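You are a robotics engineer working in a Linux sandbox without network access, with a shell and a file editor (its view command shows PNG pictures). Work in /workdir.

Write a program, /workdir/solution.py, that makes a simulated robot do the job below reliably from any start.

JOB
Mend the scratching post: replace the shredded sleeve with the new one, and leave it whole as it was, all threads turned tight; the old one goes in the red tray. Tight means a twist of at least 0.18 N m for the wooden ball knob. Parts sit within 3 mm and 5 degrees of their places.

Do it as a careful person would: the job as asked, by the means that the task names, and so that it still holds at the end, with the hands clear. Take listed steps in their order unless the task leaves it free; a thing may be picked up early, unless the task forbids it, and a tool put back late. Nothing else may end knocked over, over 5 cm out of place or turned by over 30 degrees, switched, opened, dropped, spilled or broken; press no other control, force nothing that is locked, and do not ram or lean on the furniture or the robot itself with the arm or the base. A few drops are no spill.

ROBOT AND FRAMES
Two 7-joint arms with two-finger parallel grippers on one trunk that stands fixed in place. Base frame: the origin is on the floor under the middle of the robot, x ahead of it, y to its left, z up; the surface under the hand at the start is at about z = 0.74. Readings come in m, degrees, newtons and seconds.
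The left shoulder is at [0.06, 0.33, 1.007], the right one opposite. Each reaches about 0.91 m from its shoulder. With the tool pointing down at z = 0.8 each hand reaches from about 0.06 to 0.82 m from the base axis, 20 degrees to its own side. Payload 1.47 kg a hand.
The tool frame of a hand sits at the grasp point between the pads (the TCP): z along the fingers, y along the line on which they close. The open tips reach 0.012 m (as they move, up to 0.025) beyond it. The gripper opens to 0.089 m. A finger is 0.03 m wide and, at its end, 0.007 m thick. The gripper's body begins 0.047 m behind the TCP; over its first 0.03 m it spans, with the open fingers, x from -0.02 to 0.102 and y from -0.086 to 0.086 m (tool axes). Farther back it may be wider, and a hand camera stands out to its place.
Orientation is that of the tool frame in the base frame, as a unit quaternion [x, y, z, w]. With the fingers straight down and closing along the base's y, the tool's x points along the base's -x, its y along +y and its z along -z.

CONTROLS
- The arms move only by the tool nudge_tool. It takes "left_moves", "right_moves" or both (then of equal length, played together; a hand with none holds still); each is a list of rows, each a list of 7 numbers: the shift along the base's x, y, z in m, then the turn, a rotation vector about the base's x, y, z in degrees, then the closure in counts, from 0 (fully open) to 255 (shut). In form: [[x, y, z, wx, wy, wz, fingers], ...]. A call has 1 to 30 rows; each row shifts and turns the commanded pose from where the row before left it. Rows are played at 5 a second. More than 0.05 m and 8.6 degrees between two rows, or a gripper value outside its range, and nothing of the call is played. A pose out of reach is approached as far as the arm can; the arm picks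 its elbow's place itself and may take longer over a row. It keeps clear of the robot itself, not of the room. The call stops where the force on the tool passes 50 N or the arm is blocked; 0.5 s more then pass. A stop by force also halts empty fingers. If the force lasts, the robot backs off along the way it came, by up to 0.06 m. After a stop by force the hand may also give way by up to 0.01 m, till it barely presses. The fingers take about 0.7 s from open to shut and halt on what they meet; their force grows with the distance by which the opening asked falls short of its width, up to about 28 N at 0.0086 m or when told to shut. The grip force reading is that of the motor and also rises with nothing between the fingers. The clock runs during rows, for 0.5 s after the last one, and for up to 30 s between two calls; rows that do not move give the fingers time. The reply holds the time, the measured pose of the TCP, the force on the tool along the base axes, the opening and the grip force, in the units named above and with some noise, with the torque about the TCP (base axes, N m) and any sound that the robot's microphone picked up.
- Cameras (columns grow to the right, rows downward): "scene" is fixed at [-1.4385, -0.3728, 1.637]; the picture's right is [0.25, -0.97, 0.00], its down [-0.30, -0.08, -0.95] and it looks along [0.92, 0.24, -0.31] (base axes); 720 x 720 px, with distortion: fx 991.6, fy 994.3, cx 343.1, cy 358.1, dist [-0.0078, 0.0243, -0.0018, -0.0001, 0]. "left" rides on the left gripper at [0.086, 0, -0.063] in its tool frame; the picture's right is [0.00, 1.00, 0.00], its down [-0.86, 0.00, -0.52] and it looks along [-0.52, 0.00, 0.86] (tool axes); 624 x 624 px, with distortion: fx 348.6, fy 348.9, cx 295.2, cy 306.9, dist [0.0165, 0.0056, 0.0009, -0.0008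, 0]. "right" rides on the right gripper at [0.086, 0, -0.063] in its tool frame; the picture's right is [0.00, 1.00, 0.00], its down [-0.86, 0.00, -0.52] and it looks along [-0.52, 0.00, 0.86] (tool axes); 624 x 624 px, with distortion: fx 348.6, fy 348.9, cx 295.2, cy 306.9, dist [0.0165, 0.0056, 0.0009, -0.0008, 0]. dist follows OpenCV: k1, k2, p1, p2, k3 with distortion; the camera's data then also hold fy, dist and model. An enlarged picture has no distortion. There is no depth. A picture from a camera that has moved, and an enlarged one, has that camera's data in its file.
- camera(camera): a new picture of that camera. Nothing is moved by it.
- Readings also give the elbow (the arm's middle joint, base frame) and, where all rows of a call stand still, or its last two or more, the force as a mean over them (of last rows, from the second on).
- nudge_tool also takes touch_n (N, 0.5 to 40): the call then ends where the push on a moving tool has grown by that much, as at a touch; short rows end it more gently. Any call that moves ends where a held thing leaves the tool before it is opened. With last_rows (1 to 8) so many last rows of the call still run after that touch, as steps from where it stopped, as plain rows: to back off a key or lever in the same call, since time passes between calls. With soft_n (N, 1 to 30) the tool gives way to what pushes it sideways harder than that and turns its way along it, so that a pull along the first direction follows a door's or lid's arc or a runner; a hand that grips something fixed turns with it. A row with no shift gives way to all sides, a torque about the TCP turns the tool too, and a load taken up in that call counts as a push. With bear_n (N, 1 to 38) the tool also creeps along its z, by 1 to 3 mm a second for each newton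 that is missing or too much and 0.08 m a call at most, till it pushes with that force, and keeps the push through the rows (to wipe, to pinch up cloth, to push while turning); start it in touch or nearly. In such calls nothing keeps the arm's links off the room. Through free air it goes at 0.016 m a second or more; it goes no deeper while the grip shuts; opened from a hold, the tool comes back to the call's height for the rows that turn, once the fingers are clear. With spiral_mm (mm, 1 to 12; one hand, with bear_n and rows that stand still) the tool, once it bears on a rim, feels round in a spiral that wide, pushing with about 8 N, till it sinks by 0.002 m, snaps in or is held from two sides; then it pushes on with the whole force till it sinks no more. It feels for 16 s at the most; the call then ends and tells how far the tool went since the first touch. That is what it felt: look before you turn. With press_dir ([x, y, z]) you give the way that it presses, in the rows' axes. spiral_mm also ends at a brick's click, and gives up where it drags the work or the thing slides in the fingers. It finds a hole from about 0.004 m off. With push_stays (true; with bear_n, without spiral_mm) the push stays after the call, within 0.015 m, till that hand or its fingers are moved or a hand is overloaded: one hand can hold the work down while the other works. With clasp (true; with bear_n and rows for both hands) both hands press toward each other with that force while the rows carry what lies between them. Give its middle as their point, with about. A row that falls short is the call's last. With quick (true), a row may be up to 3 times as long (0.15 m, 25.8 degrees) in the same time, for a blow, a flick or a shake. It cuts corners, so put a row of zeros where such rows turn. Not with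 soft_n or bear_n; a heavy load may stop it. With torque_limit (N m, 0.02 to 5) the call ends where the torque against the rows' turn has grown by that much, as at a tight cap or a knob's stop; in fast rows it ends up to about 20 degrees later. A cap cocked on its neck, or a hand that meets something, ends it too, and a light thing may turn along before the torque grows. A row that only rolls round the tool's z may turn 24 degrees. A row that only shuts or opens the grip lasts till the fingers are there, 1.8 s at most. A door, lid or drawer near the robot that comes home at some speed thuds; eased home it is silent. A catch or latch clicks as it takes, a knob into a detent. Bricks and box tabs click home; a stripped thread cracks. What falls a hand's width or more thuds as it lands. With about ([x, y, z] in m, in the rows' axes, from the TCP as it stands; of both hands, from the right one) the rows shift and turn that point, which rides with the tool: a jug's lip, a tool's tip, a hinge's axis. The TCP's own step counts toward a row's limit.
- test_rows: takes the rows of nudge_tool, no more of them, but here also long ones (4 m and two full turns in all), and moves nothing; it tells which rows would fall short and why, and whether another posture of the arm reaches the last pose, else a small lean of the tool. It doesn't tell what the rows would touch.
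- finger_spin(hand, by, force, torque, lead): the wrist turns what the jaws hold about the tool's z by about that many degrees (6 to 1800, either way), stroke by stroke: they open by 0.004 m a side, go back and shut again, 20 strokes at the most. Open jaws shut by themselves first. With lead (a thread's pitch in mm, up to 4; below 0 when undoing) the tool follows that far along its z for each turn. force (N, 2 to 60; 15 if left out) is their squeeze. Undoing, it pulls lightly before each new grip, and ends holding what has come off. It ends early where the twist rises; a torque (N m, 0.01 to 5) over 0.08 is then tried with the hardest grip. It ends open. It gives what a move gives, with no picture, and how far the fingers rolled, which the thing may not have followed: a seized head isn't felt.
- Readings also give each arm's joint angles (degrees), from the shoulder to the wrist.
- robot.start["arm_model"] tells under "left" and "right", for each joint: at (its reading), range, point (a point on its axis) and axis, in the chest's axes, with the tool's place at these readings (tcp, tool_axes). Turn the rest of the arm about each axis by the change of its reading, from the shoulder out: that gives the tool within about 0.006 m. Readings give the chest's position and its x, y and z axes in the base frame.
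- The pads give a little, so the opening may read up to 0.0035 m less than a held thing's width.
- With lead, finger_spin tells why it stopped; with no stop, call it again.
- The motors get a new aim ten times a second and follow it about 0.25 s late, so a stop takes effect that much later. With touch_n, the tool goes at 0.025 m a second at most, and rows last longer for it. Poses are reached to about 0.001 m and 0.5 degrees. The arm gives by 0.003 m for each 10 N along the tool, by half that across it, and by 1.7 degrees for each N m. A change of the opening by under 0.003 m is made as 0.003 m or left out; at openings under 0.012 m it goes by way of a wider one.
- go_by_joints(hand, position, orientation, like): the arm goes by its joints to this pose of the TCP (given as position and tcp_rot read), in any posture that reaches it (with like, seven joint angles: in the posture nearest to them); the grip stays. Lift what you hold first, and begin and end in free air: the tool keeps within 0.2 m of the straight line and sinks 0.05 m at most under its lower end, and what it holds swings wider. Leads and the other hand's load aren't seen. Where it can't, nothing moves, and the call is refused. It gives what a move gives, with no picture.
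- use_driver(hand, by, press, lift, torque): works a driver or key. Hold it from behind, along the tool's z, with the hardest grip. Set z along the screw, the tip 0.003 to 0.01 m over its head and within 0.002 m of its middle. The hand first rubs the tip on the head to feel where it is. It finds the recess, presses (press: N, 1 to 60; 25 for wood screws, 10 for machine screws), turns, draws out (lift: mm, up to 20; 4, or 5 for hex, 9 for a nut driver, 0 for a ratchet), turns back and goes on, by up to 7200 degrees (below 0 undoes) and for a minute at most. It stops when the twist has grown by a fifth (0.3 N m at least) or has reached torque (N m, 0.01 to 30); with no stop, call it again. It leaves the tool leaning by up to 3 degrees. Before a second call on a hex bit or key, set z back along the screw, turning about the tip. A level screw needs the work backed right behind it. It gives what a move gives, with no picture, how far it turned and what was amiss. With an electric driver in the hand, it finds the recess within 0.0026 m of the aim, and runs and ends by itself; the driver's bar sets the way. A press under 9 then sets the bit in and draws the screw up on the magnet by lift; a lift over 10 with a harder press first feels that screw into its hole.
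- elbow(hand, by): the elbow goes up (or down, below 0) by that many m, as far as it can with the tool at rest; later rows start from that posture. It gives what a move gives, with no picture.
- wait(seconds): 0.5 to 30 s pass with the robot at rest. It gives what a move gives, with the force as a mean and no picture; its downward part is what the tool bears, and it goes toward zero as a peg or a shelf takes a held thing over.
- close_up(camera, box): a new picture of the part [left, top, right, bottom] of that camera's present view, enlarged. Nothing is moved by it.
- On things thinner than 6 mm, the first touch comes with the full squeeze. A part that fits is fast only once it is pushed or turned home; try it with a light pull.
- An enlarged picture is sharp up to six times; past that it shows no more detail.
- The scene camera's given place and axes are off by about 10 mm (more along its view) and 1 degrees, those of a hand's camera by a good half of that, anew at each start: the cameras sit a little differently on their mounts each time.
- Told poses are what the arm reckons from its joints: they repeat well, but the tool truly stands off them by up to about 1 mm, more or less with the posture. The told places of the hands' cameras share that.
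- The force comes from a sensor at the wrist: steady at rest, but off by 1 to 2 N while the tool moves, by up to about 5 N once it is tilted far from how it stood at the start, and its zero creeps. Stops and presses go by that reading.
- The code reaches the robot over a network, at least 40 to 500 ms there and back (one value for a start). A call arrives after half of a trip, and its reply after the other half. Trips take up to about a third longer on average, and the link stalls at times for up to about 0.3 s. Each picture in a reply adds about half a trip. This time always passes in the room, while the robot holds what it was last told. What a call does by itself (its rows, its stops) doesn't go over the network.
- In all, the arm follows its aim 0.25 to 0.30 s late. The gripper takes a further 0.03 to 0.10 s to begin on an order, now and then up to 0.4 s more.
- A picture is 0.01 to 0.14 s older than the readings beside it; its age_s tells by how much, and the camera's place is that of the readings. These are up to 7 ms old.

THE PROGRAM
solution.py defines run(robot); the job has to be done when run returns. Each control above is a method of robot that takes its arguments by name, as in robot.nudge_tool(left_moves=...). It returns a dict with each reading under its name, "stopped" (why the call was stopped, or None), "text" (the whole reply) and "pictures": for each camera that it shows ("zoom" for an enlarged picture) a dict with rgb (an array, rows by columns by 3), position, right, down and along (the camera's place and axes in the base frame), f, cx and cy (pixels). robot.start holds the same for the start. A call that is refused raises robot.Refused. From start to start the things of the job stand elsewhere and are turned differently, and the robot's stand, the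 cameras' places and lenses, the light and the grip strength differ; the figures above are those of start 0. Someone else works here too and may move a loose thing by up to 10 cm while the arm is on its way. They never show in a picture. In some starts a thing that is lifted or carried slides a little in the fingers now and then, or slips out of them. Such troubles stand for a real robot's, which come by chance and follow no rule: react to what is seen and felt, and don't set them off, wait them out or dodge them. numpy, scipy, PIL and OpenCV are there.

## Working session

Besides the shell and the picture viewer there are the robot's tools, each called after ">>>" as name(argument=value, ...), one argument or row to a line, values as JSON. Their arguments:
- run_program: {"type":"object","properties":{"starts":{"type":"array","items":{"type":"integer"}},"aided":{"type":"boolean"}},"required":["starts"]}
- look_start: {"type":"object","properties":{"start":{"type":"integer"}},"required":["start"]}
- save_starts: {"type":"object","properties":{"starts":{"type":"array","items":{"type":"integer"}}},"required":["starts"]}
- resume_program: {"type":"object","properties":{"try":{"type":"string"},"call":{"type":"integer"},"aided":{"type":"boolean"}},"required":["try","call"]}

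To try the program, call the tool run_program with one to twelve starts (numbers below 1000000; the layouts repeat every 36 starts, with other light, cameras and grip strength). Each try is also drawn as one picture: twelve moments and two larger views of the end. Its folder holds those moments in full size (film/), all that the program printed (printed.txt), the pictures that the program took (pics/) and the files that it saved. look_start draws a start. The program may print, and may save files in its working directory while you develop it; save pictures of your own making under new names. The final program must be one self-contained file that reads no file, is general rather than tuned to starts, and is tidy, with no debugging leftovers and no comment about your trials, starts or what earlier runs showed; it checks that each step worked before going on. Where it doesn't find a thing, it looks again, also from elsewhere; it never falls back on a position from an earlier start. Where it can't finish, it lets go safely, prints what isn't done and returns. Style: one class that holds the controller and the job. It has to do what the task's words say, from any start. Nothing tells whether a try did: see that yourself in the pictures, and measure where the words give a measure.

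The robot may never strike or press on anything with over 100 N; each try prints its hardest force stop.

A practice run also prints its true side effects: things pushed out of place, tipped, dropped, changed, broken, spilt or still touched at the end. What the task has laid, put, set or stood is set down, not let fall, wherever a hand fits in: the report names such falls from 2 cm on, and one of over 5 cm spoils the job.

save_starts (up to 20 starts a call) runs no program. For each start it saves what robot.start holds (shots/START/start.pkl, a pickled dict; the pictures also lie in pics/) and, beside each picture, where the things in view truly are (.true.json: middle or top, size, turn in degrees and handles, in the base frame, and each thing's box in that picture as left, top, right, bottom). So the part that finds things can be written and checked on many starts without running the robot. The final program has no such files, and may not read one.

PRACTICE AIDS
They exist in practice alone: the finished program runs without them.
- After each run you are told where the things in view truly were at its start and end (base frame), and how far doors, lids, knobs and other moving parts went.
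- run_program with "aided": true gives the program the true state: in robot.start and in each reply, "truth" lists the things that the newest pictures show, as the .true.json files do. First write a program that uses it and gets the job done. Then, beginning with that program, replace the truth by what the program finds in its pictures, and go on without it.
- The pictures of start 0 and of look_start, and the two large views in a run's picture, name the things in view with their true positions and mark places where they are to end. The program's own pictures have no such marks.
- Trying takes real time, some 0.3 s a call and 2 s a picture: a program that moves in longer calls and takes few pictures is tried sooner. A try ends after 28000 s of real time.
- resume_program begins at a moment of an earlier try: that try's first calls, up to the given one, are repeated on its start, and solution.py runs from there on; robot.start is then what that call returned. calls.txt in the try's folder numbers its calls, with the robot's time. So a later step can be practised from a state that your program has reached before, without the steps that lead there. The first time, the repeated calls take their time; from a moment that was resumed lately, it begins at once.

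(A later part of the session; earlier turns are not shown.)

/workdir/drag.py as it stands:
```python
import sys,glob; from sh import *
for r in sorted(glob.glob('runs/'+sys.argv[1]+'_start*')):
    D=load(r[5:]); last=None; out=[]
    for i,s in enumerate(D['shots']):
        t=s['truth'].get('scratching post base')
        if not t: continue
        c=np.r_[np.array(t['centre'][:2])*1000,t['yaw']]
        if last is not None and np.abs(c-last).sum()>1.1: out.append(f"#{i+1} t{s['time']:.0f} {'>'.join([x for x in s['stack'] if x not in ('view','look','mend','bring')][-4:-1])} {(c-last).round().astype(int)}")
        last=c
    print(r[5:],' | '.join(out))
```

>>> run_program(
  starts=[23,0,1,2,3,4],
  aided=true,
)

```text
start 23: the program ran to its end; ended at 959 s after 293 calls; force stops 0; side effects: none; picture: runs/024_start23/film.png
truly, at the start (base frame, m): scratching post base middle [0.655, -0.021, 0.861], turned 12.0 degrees; new sleeve middle [0.385, -0.113, 0.791], turned -100.0 degrees; blue sleeve middle [0.655, -0.021, 0.917], turned 12.0 degrees; wooden ball knob middle [0.655, -0.021, 0.997], turned 12.0 degrees; shredded sleeve middle [0.655, -0.021, 0.815], turned 12.0 degrees; post scrap top [0.406, 0.055, 0.744], turned -1.0 degrees; leaflet middle [0.554, 0.305, 0.873], turned 3.0 degrees; red tray middle [0.406, 0.055, 0.752], turned -1.0 degrees
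truly, at the end (base frame, m): scratching post base middle [0.653, -0.021, 0.861], turned 14.0 degrees; new sleeve middle [0.654, -0.022, 0.815], turned -99.0 degrees; blue sleeve middle [0.653, -0.02, 0.917], turned -18.0 degrees; wooden ball knob middle [0.653, -0.021, 0.997], turned 4.0 degrees; shredded sleeve middle [0.403, 0.056, 0.795], turned 30.0 degrees; post scrap top [0.406, 0.055, 0.744], turned -1.0 degrees
Setback: the blue sleeve slipped out of the fingers.
The post is mended.

start 0: the program ran to its end; ended at 809 s after 278 calls; force stops 0; side effects: none; picture: runs/024_start0/film.png
truly, at the start (base frame, m): scratching post base middle [0.573, 0.133, 0.861], turned -6.0 degrees; new sleeve middle [0.402, -0.024, 0.791], turned -179.0 degrees; blue sleeve middle [0.573, 0.133, 0.917], turned -6.0 degrees; wooden ball knob middle [0.573, 0.133, 0.997], turned -6.0 degrees; shredded sleeve middle [0.573, 0.133, 0.815], turned -6.0 degrees; post scrap top [0.349, 0.131, 0.744], turned 4.0 degrees; red tray middle [0.349, 0.131, 0.752], turned 4.0 degrees
truly, at the end (base frame, m): scratching post base middle [0.573, 0.133, 0.861], turned -6.0 degrees; new sleeve middle [0.46, -0.018, 0.791], turned -179.0 degrees; blue sleeve middle [0.647, 0.04, 0.815], turned -16.0 degrees; wooden ball knob middle [0.481, 0.058, 0.793], turned 25.0 degrees; shredded sleeve middle [0.347, 0.129, 0.795], turned 19.0 degrees; post scrap top [0.349, 0.131, 0.744], turned 4.0 degrees
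Setback: there is no clear way for the arm.
Setback: there is no clear way for the arm.
Setback: there is no clear way for the arm.
Setback: there is no clear way for the arm.
Setback: there is no clear way for the arm.
Setback: there is no clear way for the arm.
Not done: bringing the new sleeve to the rod, bringing the blue sleeve to the rod, bringing the knob to the rod, tightening the knob.

start 1: the program ran to its end; ended at 776 s after 245 calls; force stops 0; side effects: none; picture: runs/024_start1/film.png
truly, at the start (base frame, m): scratching post base middle [0.588, 0.066, 0.861], turned 7.0 degrees; new sleeve middle [0.455, -0.133, 0.791], turned -16.0 degrees; blue sleeve middle [0.588, 0.066, 0.917], turned 7.0 degrees; wooden ball knob middle [0.588, 0.066, 0.997], turned 7.0 degrees; shredded sleeve middle [0.588, 0.066, 0.815], turned 7.0 degrees; post scrap top [0.357, 0.149, 0.744], turned -13.0 degrees
truly, at the end (base frame, m): scratching post base middle [0.587, 0.066, 0.861], turned 8.0 degrees; new sleeve middle [0.587, 0.066, 0.815], turned -10.0 degrees; blue sleeve middle [0.587, 0.067, 0.917], turned 35.0 degrees; wooden ball knob middle [0.587, 0.066, 0.997], turned 23.0 degrees; shredded sleeve middle [0.358, 0.146, 0.795], turned -2.0 degrees; post scrap top [0.357, 0.149, 0.744], turned -13.0 degrees
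The post is mended.

start 2: the program ran to its end; ended at 775 s after 247 calls; force stops 0; side effects: none; picture: runs/024_start2/film.png
truly, at the start (base frame, m): scratching post base middle [0.591, 0.078, 0.861], turned -25.0 degrees; new sleeve middle [0.374, -0.095, 0.791], turned -115.0 degrees; blue sleeve middle [0.591, 0.078, 0.917], turned -25.0 degrees; wooden ball knob middle [0.591, 0.078, 0.997], turned -25.0 degrees; shredded sleeve middle [0.591, 0.078, 0.815], turned -25.0 degrees; post scrap top [0.357, 0.059, 0.744], turned 173.0 degrees
truly, at the end (base frame, m): scratching post base middle [0.59, 0.078, 0.861], turned -25.0 degrees; new sleeve middle [0.59, 0.079, 0.815], turned -126.0 degrees; blue sleeve middle [0.59, 0.079, 0.917], turned -26.0 degrees; wooden ball knob middle [0.59, 0.078, 0.997], turned -84.0 degrees; shredded sleeve middle [0.357, 0.058, 0.795], turned 4.0 degrees; post scrap top [0.357, 0.059, 0.744], turned 173.0 degrees
The post is mended.

start 3: the program ran to its end; ended at 747 s after 242 calls; force stops 0; side effects: none; picture: runs/024_start3/film.png
truly, at the start (base frame, m): scratching post base middle [0.626, -0.073, 0.861], turned -31.0 degrees; new sleeve middle [0.364, 0.044, 0.791], turned 5.0 degrees; blue sleeve middle [0.626, -0.073, 0.917], turned -31.0 degrees; wooden ball knob middle [0.626, -0.073, 0.997], turned -31.0 degrees; shredded sleeve middle [0.626, -0.073, 0.815], turned -31.0 degrees; post scrap top [0.489, 0.136, 0.744], turned -50.0 degrees
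truly, at the end (base frame, m): scratching post base middle [0.626, -0.073, 0.861], turned -31.0 degrees; new sleeve middle [0.626, -0.074, 0.815], turned -25.0 degrees; blue sleeve middle [0.625, -0.073, 0.917], turned -31.0 degrees; wooden ball knob middle [0.626, -0.073, 0.997], turned -36.0 degrees; shredded sleeve middle [0.489, 0.137, 0.795], turned -31.0 degrees; post scrap top [0.489, 0.136, 0.744], turned -50.0 degrees
The post is mended.

start 4: the program ran to its end; ended at 744 s after 244 calls; force stops 0; side effects: none; picture: runs/024_start4/film.png
truly, at the start (base frame, m): scratching post base middle [0.592, -0.082, 0.861], turned -14.0 degrees; new sleeve middle [0.408, -0.136, 0.791], turned 101.0 degrees; blue sleeve middle [0.592, -0.082, 0.917], turned -14.0 degrees; wooden ball knob middle [0.592, -0.082, 0.997], turned -14.0 degrees; shredded sleeve middle [0.592, -0.082, 0.815], turned -14.0 degrees; post scrap top [0.38, 0.086, 0.744], turned -16.0 degrees; red tray middle [0.38, 0.086, 0.752], turned -16.0 degrees
truly, at the end (base frame, m): scratching post base middle [0.591, -0.082, 0.861], turned -14.0 degrees; new sleeve middle [0.591, -0.082, 0.815], turned 91.0 degrees; blue sleeve middle [0.59, -0.081, 0.917], turned 26.0 degrees; wooden ball knob middle [0.591, -0.082, 0.997], turned -3.0 degrees; shredded sleeve middle [0.381, 0.087, 0.795], turned -13.0 degrees; post scrap top [0.38, 0.086, 0.744], turned -16.0 degrees
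The post is mended.
```

```bash
cd /workdir; python3 drag.py 024; sed -n '/^PICK new/,$p' runs/024_start0/log.txt | grep -v go_by | head -34 | cut -c1-290; grep -h "V work" runs/024_start0/log.txt | head -1 | cut -c150-330; grep PLAN runs/024_start0/log.txt
```

```text
024_start0 
024_start1 #13 t314 pick>pick>check_load [-1  0  1]
024_start2 
024_start23 #62 t949 tighten>leave>recheck [-2  0  1]
024_start3 
024_start4 #13 t305 pick>pick>check_load [-1  0  1] | #48 t566 put>leave>recheck [-1  0 -1]
PICK new
   463.1 r nudge_6  p[0.3444, -0.0132, 0.86] F[0.1, 0.8, -1.0] w0.0888 q[58, 0, 7, 145, -72, 49, -47]  
   464.4 r nudge_2  p[0.3443, -0.013, 0.86] F[0.3, 0.9, -1.0] w0.0888 q[58, 0, 7, 145, -72, 49, -47]  
   V recheck #26 new moved 9.6 err [-48.6 -1.4 0.0] tilt 0.0/0 new:0.29
   468.1 r nudge_2  p[0.3521, -0.0089, 0.8597] F[0.2, 0.6, -0.8] w0.0888 q[58, 2, 7, 143, -72, 49, -48]  
   469.4 r nudge_2  p[0.3519, -0.0089, 0.8597] F[0.2, 0.4, -0.8] w0.0888 q[58, 2, 7, 143, -72, 49, -48]  
   V recheck #27 new moved 14.4 err [-34.2 -0.3 0.0] tilt 0.0/0 new:0.32
   473.2 r nudge_3  p[0.3663, -0.0185, 0.8605] F[0.0, 0.6, -0.9] w0.0888 q[54, -2, 4, 148, -85, 39, -49]  
   474.5 r nudge_2  p[0.3662, -0.0184, 0.8604] F[0.0, 0.8, -0.6] w0.0888 q[54, -2, 4, 148, -85, 39, -49]  
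   V recheck #28 new moved 14.6 err [-19.8 -3.0 0.0] tilt 0.0/0 new:0.35
   478.2 r nudge_2  p[0.3735, -0.021, 0.86] F[0.1, 0.7, -1.3] w0.0888 q[54, -2, 3, 148, -86, 39, -49]  
   479.5 r nudge_2  p[0.3733, -0.021, 0.8598] F[0.1, 0.8, -1.1] w0.0888 q[54, -2, 3, 148, -86, 39, -49]  
   V recheck #29 new moved 14.7 err [-5.4 -0.2 0.0] tilt 0.0/0 new:0.59
PRINT Setback: there is no clear way for the arm.
  File "solution.py", line 983, in approach
    ~~~~~~~~~~~^^^^^^^^^^^^^^^^^^^^^^^^^^^^^^^^^^^^^^^^^^^^^^^^^^^^^^^
    path, joints = self.way_up(goal, q)
  File "solution.py", line 420, in way_up

BACKOFF
   484.2 r nudge_2  p[0.3733, -0.021, 0.8598] F[0.0, 0.5, -1.1] w0.0888 q[54, -2, 3, 148, -86, 39, -49]  
   486.7 r nudge_8 {'touch_n': 6} p[0.373, -0.021, 0.8894] F[0.1, 0.5, -0.7] w0.0888 q[54, -7, 4, 148, -80, 39, -57]  
   489.2 r nudge_8  p[0.373, -0.021, 1.1606] F[0.1, 0.6, -0.8] w0.0888 q[60, -27, 2, 126, -46, 63, -102]  
   V post #37 8 err [0.1 0.6] yaw 2.0 rod:0.78
   V tray #37 8 err [0.1 0.6] yaw 0.2 tray:0.75
   V work [('new', 'err [0.3 0.2 0.0] tilt 0.0/0'), ('knob', 'err [-0.1 0.6 0.5] tilt 0.0/0'), ('blue', 'err [1.4 1.1 0.0] tilt 0.0/0'), ('old', 'err [0.6 2.3 0.0] tilt 0.0/0')] new:0.75 knob:0.55 blue:0.63 old:0.52 cpu 1
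PICK new
PRINT Setback: there is no clear way for the arm.
  File "solution.py", line 983, in approach
    ~~~~~~~~~~~^^^^^^^^^^^^^^^^^^^^^^^^^^^^^^^^^^^^^^^^^^^^^^^^^^^^^^^
    path, joints = self.way_up(goal, q)
  File "solution.py", line 420, in way_up

BACKOFF
[0.7 0.5 0.0] tilt 0.0/0')] new:0.01 new:0.78 new:0.20 new:0.21 new:0.10 new:0.32 new:0.31 new:0.23 new:0.29 cpu 18
PLAN left 0.0 {'knob': 2, 'blue': 3} clutter 2202
```

```bash
cd /workdir; grep -B5 -A24 "PRINT Setback" runs/024_start23/log.txt | grep -v go_by | cut -c1-360; for s in 1 3; do sed -n '/^PUT new/,/^TIGHTEN/p' runs/024_start$s/log.txt | grep "touch_n': [34]\|bear_n" | cut -c1-175; done
```

```text
   555.3 r nudge_3 {'touch_n': 5} p[0.7553, -0.0912, 0.866] F[-0.3, -0.8, -1.0] w0.0562 q[7, 52, 2, 69, 55, 57, 78]  
   556.7 r wait {'seconds': 0.5} p[0.7553, -0.091, 0.8659] F[-0.5, -0.8, -1.0] w0.0562 q[7, 52, 2, 69, 55, 57, 78]  
   V load #37 blue shift [0.4 0.2 -0.2] err [0.5 -0.8 -0.3] tilt 0.1/0 blue:0.89 blue:0.89
PUT blue rod
   561.2 r nudge_13  p[0.7081, -0.0801, 1.0479] F[0.2, -1.8, 0.0] w0.0 q[7, 33, 1, 71, 49, 69, 90] stopped in row 8 (right hand): the held thing left the tool; the commanded pose is now the measured one heard: thud
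PRINT Setback: the blue sleeve slipped out of the fingers.
           ~~~~~~~~~^^^^^^^^^^^^^^^^^^^^^^^^^^^^^^^^^
    stopped = self.command("nudge_tool", **{self.hand + "_moves": rows[first:first + 30]}, **options)
    try: return super().command(control, **a)
  File "solution.py", line 448, in command

BACKOFF
   562.9 r nudge_2  p[0.708, -0.0798, 1.0482] F[0.1, -1.4, 0.2] w0.0698 q[7, 33, 1, 71, 49, 69, 90]  
   565.5 r nudge_8 {'touch_n': 6} p[0.7078, -0.0798, 1.0786] F[-0.1, -1.4, -0.1] w0.0698 q[7, 33, 1, 67, 48, 72, 93]  
   567.2 r nudge_4  p[0.7077, -0.0807, 1.1594] F[0.1, -1.0, 0.1] w0.0698 q[6, 37, 1, 49, 46, 82, 103]  
   V post #45 8 err [-0.3 -0.5] yaw 1.0 rod+new:0.67
   V tray #45 8 err [-0.7 -0.4] yaw -0.4 tray:0.74
   V work [('knob', 'err [-0.7 0.5 0.5] tilt 0.0/0'), ('old', 'err [-0.4 2.1 0.0] tilt 0.0/0'), ('new', 'err [-0.3 0.5 0.0] tilt 0.0/0'), ('blue', 'err [1.7 -0.1 0.0] tilt 0.0/0')] knob:0.59 old:0.50 blue:0.02 blue:0.47 blue:0.15 blue:0.14 blue:0.21 blue:0.29 blue:0.25 blue:0.26 blue:0.23 cpu 7
PICK blue
   640.0 r nudge_18  p[0.7233, -0.1335, 0.8827] F[-0.4, -0.5, -0.5] w0.0698 q[-9, 59, 23, 54, 29, 76, 75]  
   461.9 r nudge_30 {'touch_n': 4} p[0.5906, 0.0581, 1.0334] F[-1.4, 0.6, -0.9] w0.0556 q[21, 27, 2, 82, 51, 68, 83] stopped in row 11 (right hand): the force on the tool chan
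   465.7 r nudge_8 {'bear_n': 4, 'soft_n': 1, 'press_dir': [0, 0, -1]} p[0.5901, 0.0582, 1.0324] F[-1.7, 0.2, 3.0] w0.0556 q[21, 27, 2, 83, 51, 68, 83]  
   468.7 r nudge_30 {'touch_n': 4} p[0.5884, 0.0595, 0.9777] F[-0.6, 2.1, -3.0] w0.0556 q[21, 29, 2, 87, 53, 63, 78] stopped in row 12 (right hand): the force on the tool chan
   472.6 r nudge_8 {'bear_n': 4, 'soft_n': 1, 'press_dir': [0, 0, -1]} p[0.589, 0.0598, 0.9684] F[-0.9, -0.2, -0.4] w0.0556 q[21, 30, 3, 88, 53, 62, 77]  
   478.7 r nudge_27 {'touch_n': 4} p[0.5883, 0.0606, 0.8439] F[-0.4, -0.6, -1.0] w0.0556 q[20, 40, 5, 91, 58, 53, 65]  
   480.8 r nudge_9 {'touch_n': 4} p[0.589, 0.0606, 0.8367] F[-0.5, 0.1, 0.1] w0.0556 q[20, 41, 5, 91, 59, 53, 64] stopped in row 7 (right hand): the force on the tool changed 
   529.2 r nudge_27 {'touch_n': 4} p[0.5805, 0.0686, 0.9771] F[2.4, -1.4, -1.2] w0.0556 q[52, 26, -2, 93, -55, 57, -80] stopped in row 21 (right hand): the force on the tool c
   533.0 r nudge_8 {'bear_n': 4, 'soft_n': 1, 'press_dir': [0, 0, -1]} p[0.5811, 0.0689, 0.9668] F[-0.2, -0.2, -0.8] w0.0556 q[51, 26, -2, 94, -56, 56, -79]  
   535.0 r nudge_6 {'touch_n': 4} p[0.5816, 0.0687, 0.9455] F[-0.2, 0.0, -0.9] w0.0556 q[51, 28, -3, 95, -57, 54, -77]  
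   537.1 r nudge_9 {'touch_n': 4} p[0.5817, 0.0686, 0.9384] F[-0.6, 0.0, 0.4] w0.0556 q[51, 28, -3, 95, -57, 54, -76] stopped in row 7 (right hand): the force on the tool chan
   583.5 l nudge_10 {'touch_n': 3} p[0.5886, 0.0647, 1.02] F[-0.9, -0.2, -1.5] w0.0393 q[25, 22, 2, 79, -1, 78, -3] stopped in row 7 (left hand): the force on the tool changed
   585.8 l nudge_8 {'bear_n': 4, 'soft_n': 1, 'press_dir': [0, 0, -1]} p[0.5879, 0.0647, 1.0166] F[0.2, -1.3, 4.4] w0.0393 q[25, 23, 2, 79, -1, 77, -3]  
   588.1 l nudge_8 {'bear_n': 4, 'soft_n': 1.5, 'press_dir': [0, 0, -1]} p[0.5876, 0.0643, 1.0163] F[-1.3, -0.2, 4.1] w0.0393 q[18, 23, 11, 79, -4, 78, -65]  
   590.4 l nudge_8 {'bear_n': 4, 'soft_n': 1.5, 'press_dir': [0, 0, 1]} p[0.5873, 0.0645, 1.0163] F[-0.8, 0.1, -3.2] w0.0393 q[18, 23, 11, 79, -4, 78, -65]  
   438.4 r nudge_30 {'touch_n': 4} p[0.625, -0.0717, 1.0329] F[-0.3, 0.0, -0.9] w0.0559 q[39, 20, 0, 92, -51, 67, -80] stopped in row 10 (right hand): the force on the tool ch
   442.1 r nudge_8 {'bear_n': 4, 'soft_n': 1, 'press_dir': [0, 0, -1]} p[0.6245, -0.0715, 1.0246] F[-0.3, -0.5, -1.5] w0.0559 q[39, 20, 0, 93, -52, 67, -80]  
   444.0 r nudge_30 {'touch_n': 4} p[0.6241, -0.0712, 1.0029] F[-0.7, -0.1, -1.5] w0.0559 q[39, 21, 0, 95, -53, 65, -77] stopped in row 6 (right hand): the force on the tool c
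   447.8 r nudge_8 {'bear_n': 4, 'soft_n': 1, 'press_dir': [0, 0, -1]} p[0.6233, -0.071, 0.9985] F[0.4, 0.1, 0.0] w0.0559 q[39, 21, 0, 95, -53, 65, -77]  
   449.3 r nudge_30 {'touch_n': 4} p[0.6227, -0.071, 0.9907] F[-1.0, 0.9, -2.4] w0.0559 q[39, 22, 0, 96, -53, 64, -76] stopped in row 4 (right hand): the force on the tool cha
   453.0 r nudge_8 {'bear_n': 4, 'soft_n': 1, 'press_dir': [0, 0, -1]} p[0.6226, -0.0703, 0.9811] F[0.0, 0.4, 0.1] w0.0559 q[39, 22, 0, 96, -54, 63, -75]  
   459.5 r nudge_29 {'touch_n': 4} p[0.6223, -0.0706, 0.8398] F[0.4, -0.3, -1.1] w0.0559 q[39, 34, -2, 100, -61, 53, -60]  
   461.2 r nudge_9 {'touch_n': 4} p[0.6224, -0.0707, 0.8364] F[0.2, -0.3, 0.1] w0.0559 q[40, 35, -2, 100, -62, 53, -60] stopped in row 5 (right hand): the force on the tool ch
   503.2 r nudge_27 {'touch_n': 4} p[0.6222, -0.0783, 1.0309] F[0.4, 0.0, -0.9] w0.0555 q[4, 14, 8, 101, 53, 57, 84] stopped in row 10 (right hand): the force on the tool chan
   507.0 r nudge_8 {'bear_n': 4, 'soft_n': 1, 'press_dir': [0, 0, -1]} p[0.623, -0.0789, 1.0294] F[1.3, 0.2, 3.0] w0.0555 q[4, 14, 8, 101, 53, 57, 84]  
   508.8 r nudge_19 {'touch_n': 4} p[0.6235, -0.0788, 1.0083] F[2.6, -0.2, -2.7] w0.0555 q[4, 16, 8, 103, 54, 55, 81] stopped in row 6 (right hand): the force on the tool chan
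   512.5 r nudge_8 {'bear_n': 4, 'soft_n': 1, 'press_dir': [0, 0, -1]} p[0.6236, -0.0787, 0.9987] F[0.7, -0.1, -0.4] w0.0555 q[4, 16, 9, 103, 55, 54, 80]  
   515.5 r nudge_12 {'touch_n': 4} p[0.6239, -0.0787, 0.9438] F[0.6, 0.0, -0.8] w0.0555 q[4, 20, 9, 106, 58, 50, 74]  
   517.4 r nudge_9 {'touch_n': 4} p[0.6237, -0.079, 0.9373] F[1.1, 0.0, 0.6] w0.0555 q[4, 21, 10, 106, 59, 49, 73] stopped in row 6 (right hand): the force on the tool changed
   555.6 r nudge_10 {'touch_n': 3} p[0.6266, -0.0728, 1.0167] F[2.3, 1.8, 0.0] w0.0392 q[15, 32, 14, 66, -7, 83, 8] stopped in row 7 (right hand): the force on the tool change
   557.9 r nudge_8 {'bear_n': 4, 'soft_n': 1, 'press_dir': [0, 0, -1]} p[0.6267, -0.0728, 1.0167] F[-0.7, -0.2, 3.0] w0.0392 q[15, 32, 14, 66, -7, 83, 8]  
   560.1 r nudge_8 {'bear_n': 4, 'soft_n': 1.5, 'press_dir': [0, 0, -1]} p[0.6266, -0.0737, 1.0165] F[-0.6, -1.6, 3.2] w0.0392 q[22, 31, 4, 67, -2, 82, 70]  
   562.3 r nudge_8 {'bear_n': 4, 'soft_n': 1.5, 'press_dir': [0, 0, 1]} p[0.6264, -0.0737, 1.0166] F[0.5, -0.6, -4.1] w0.0392 q[22, 31, 4, 67, -2, 82, 69]  
```

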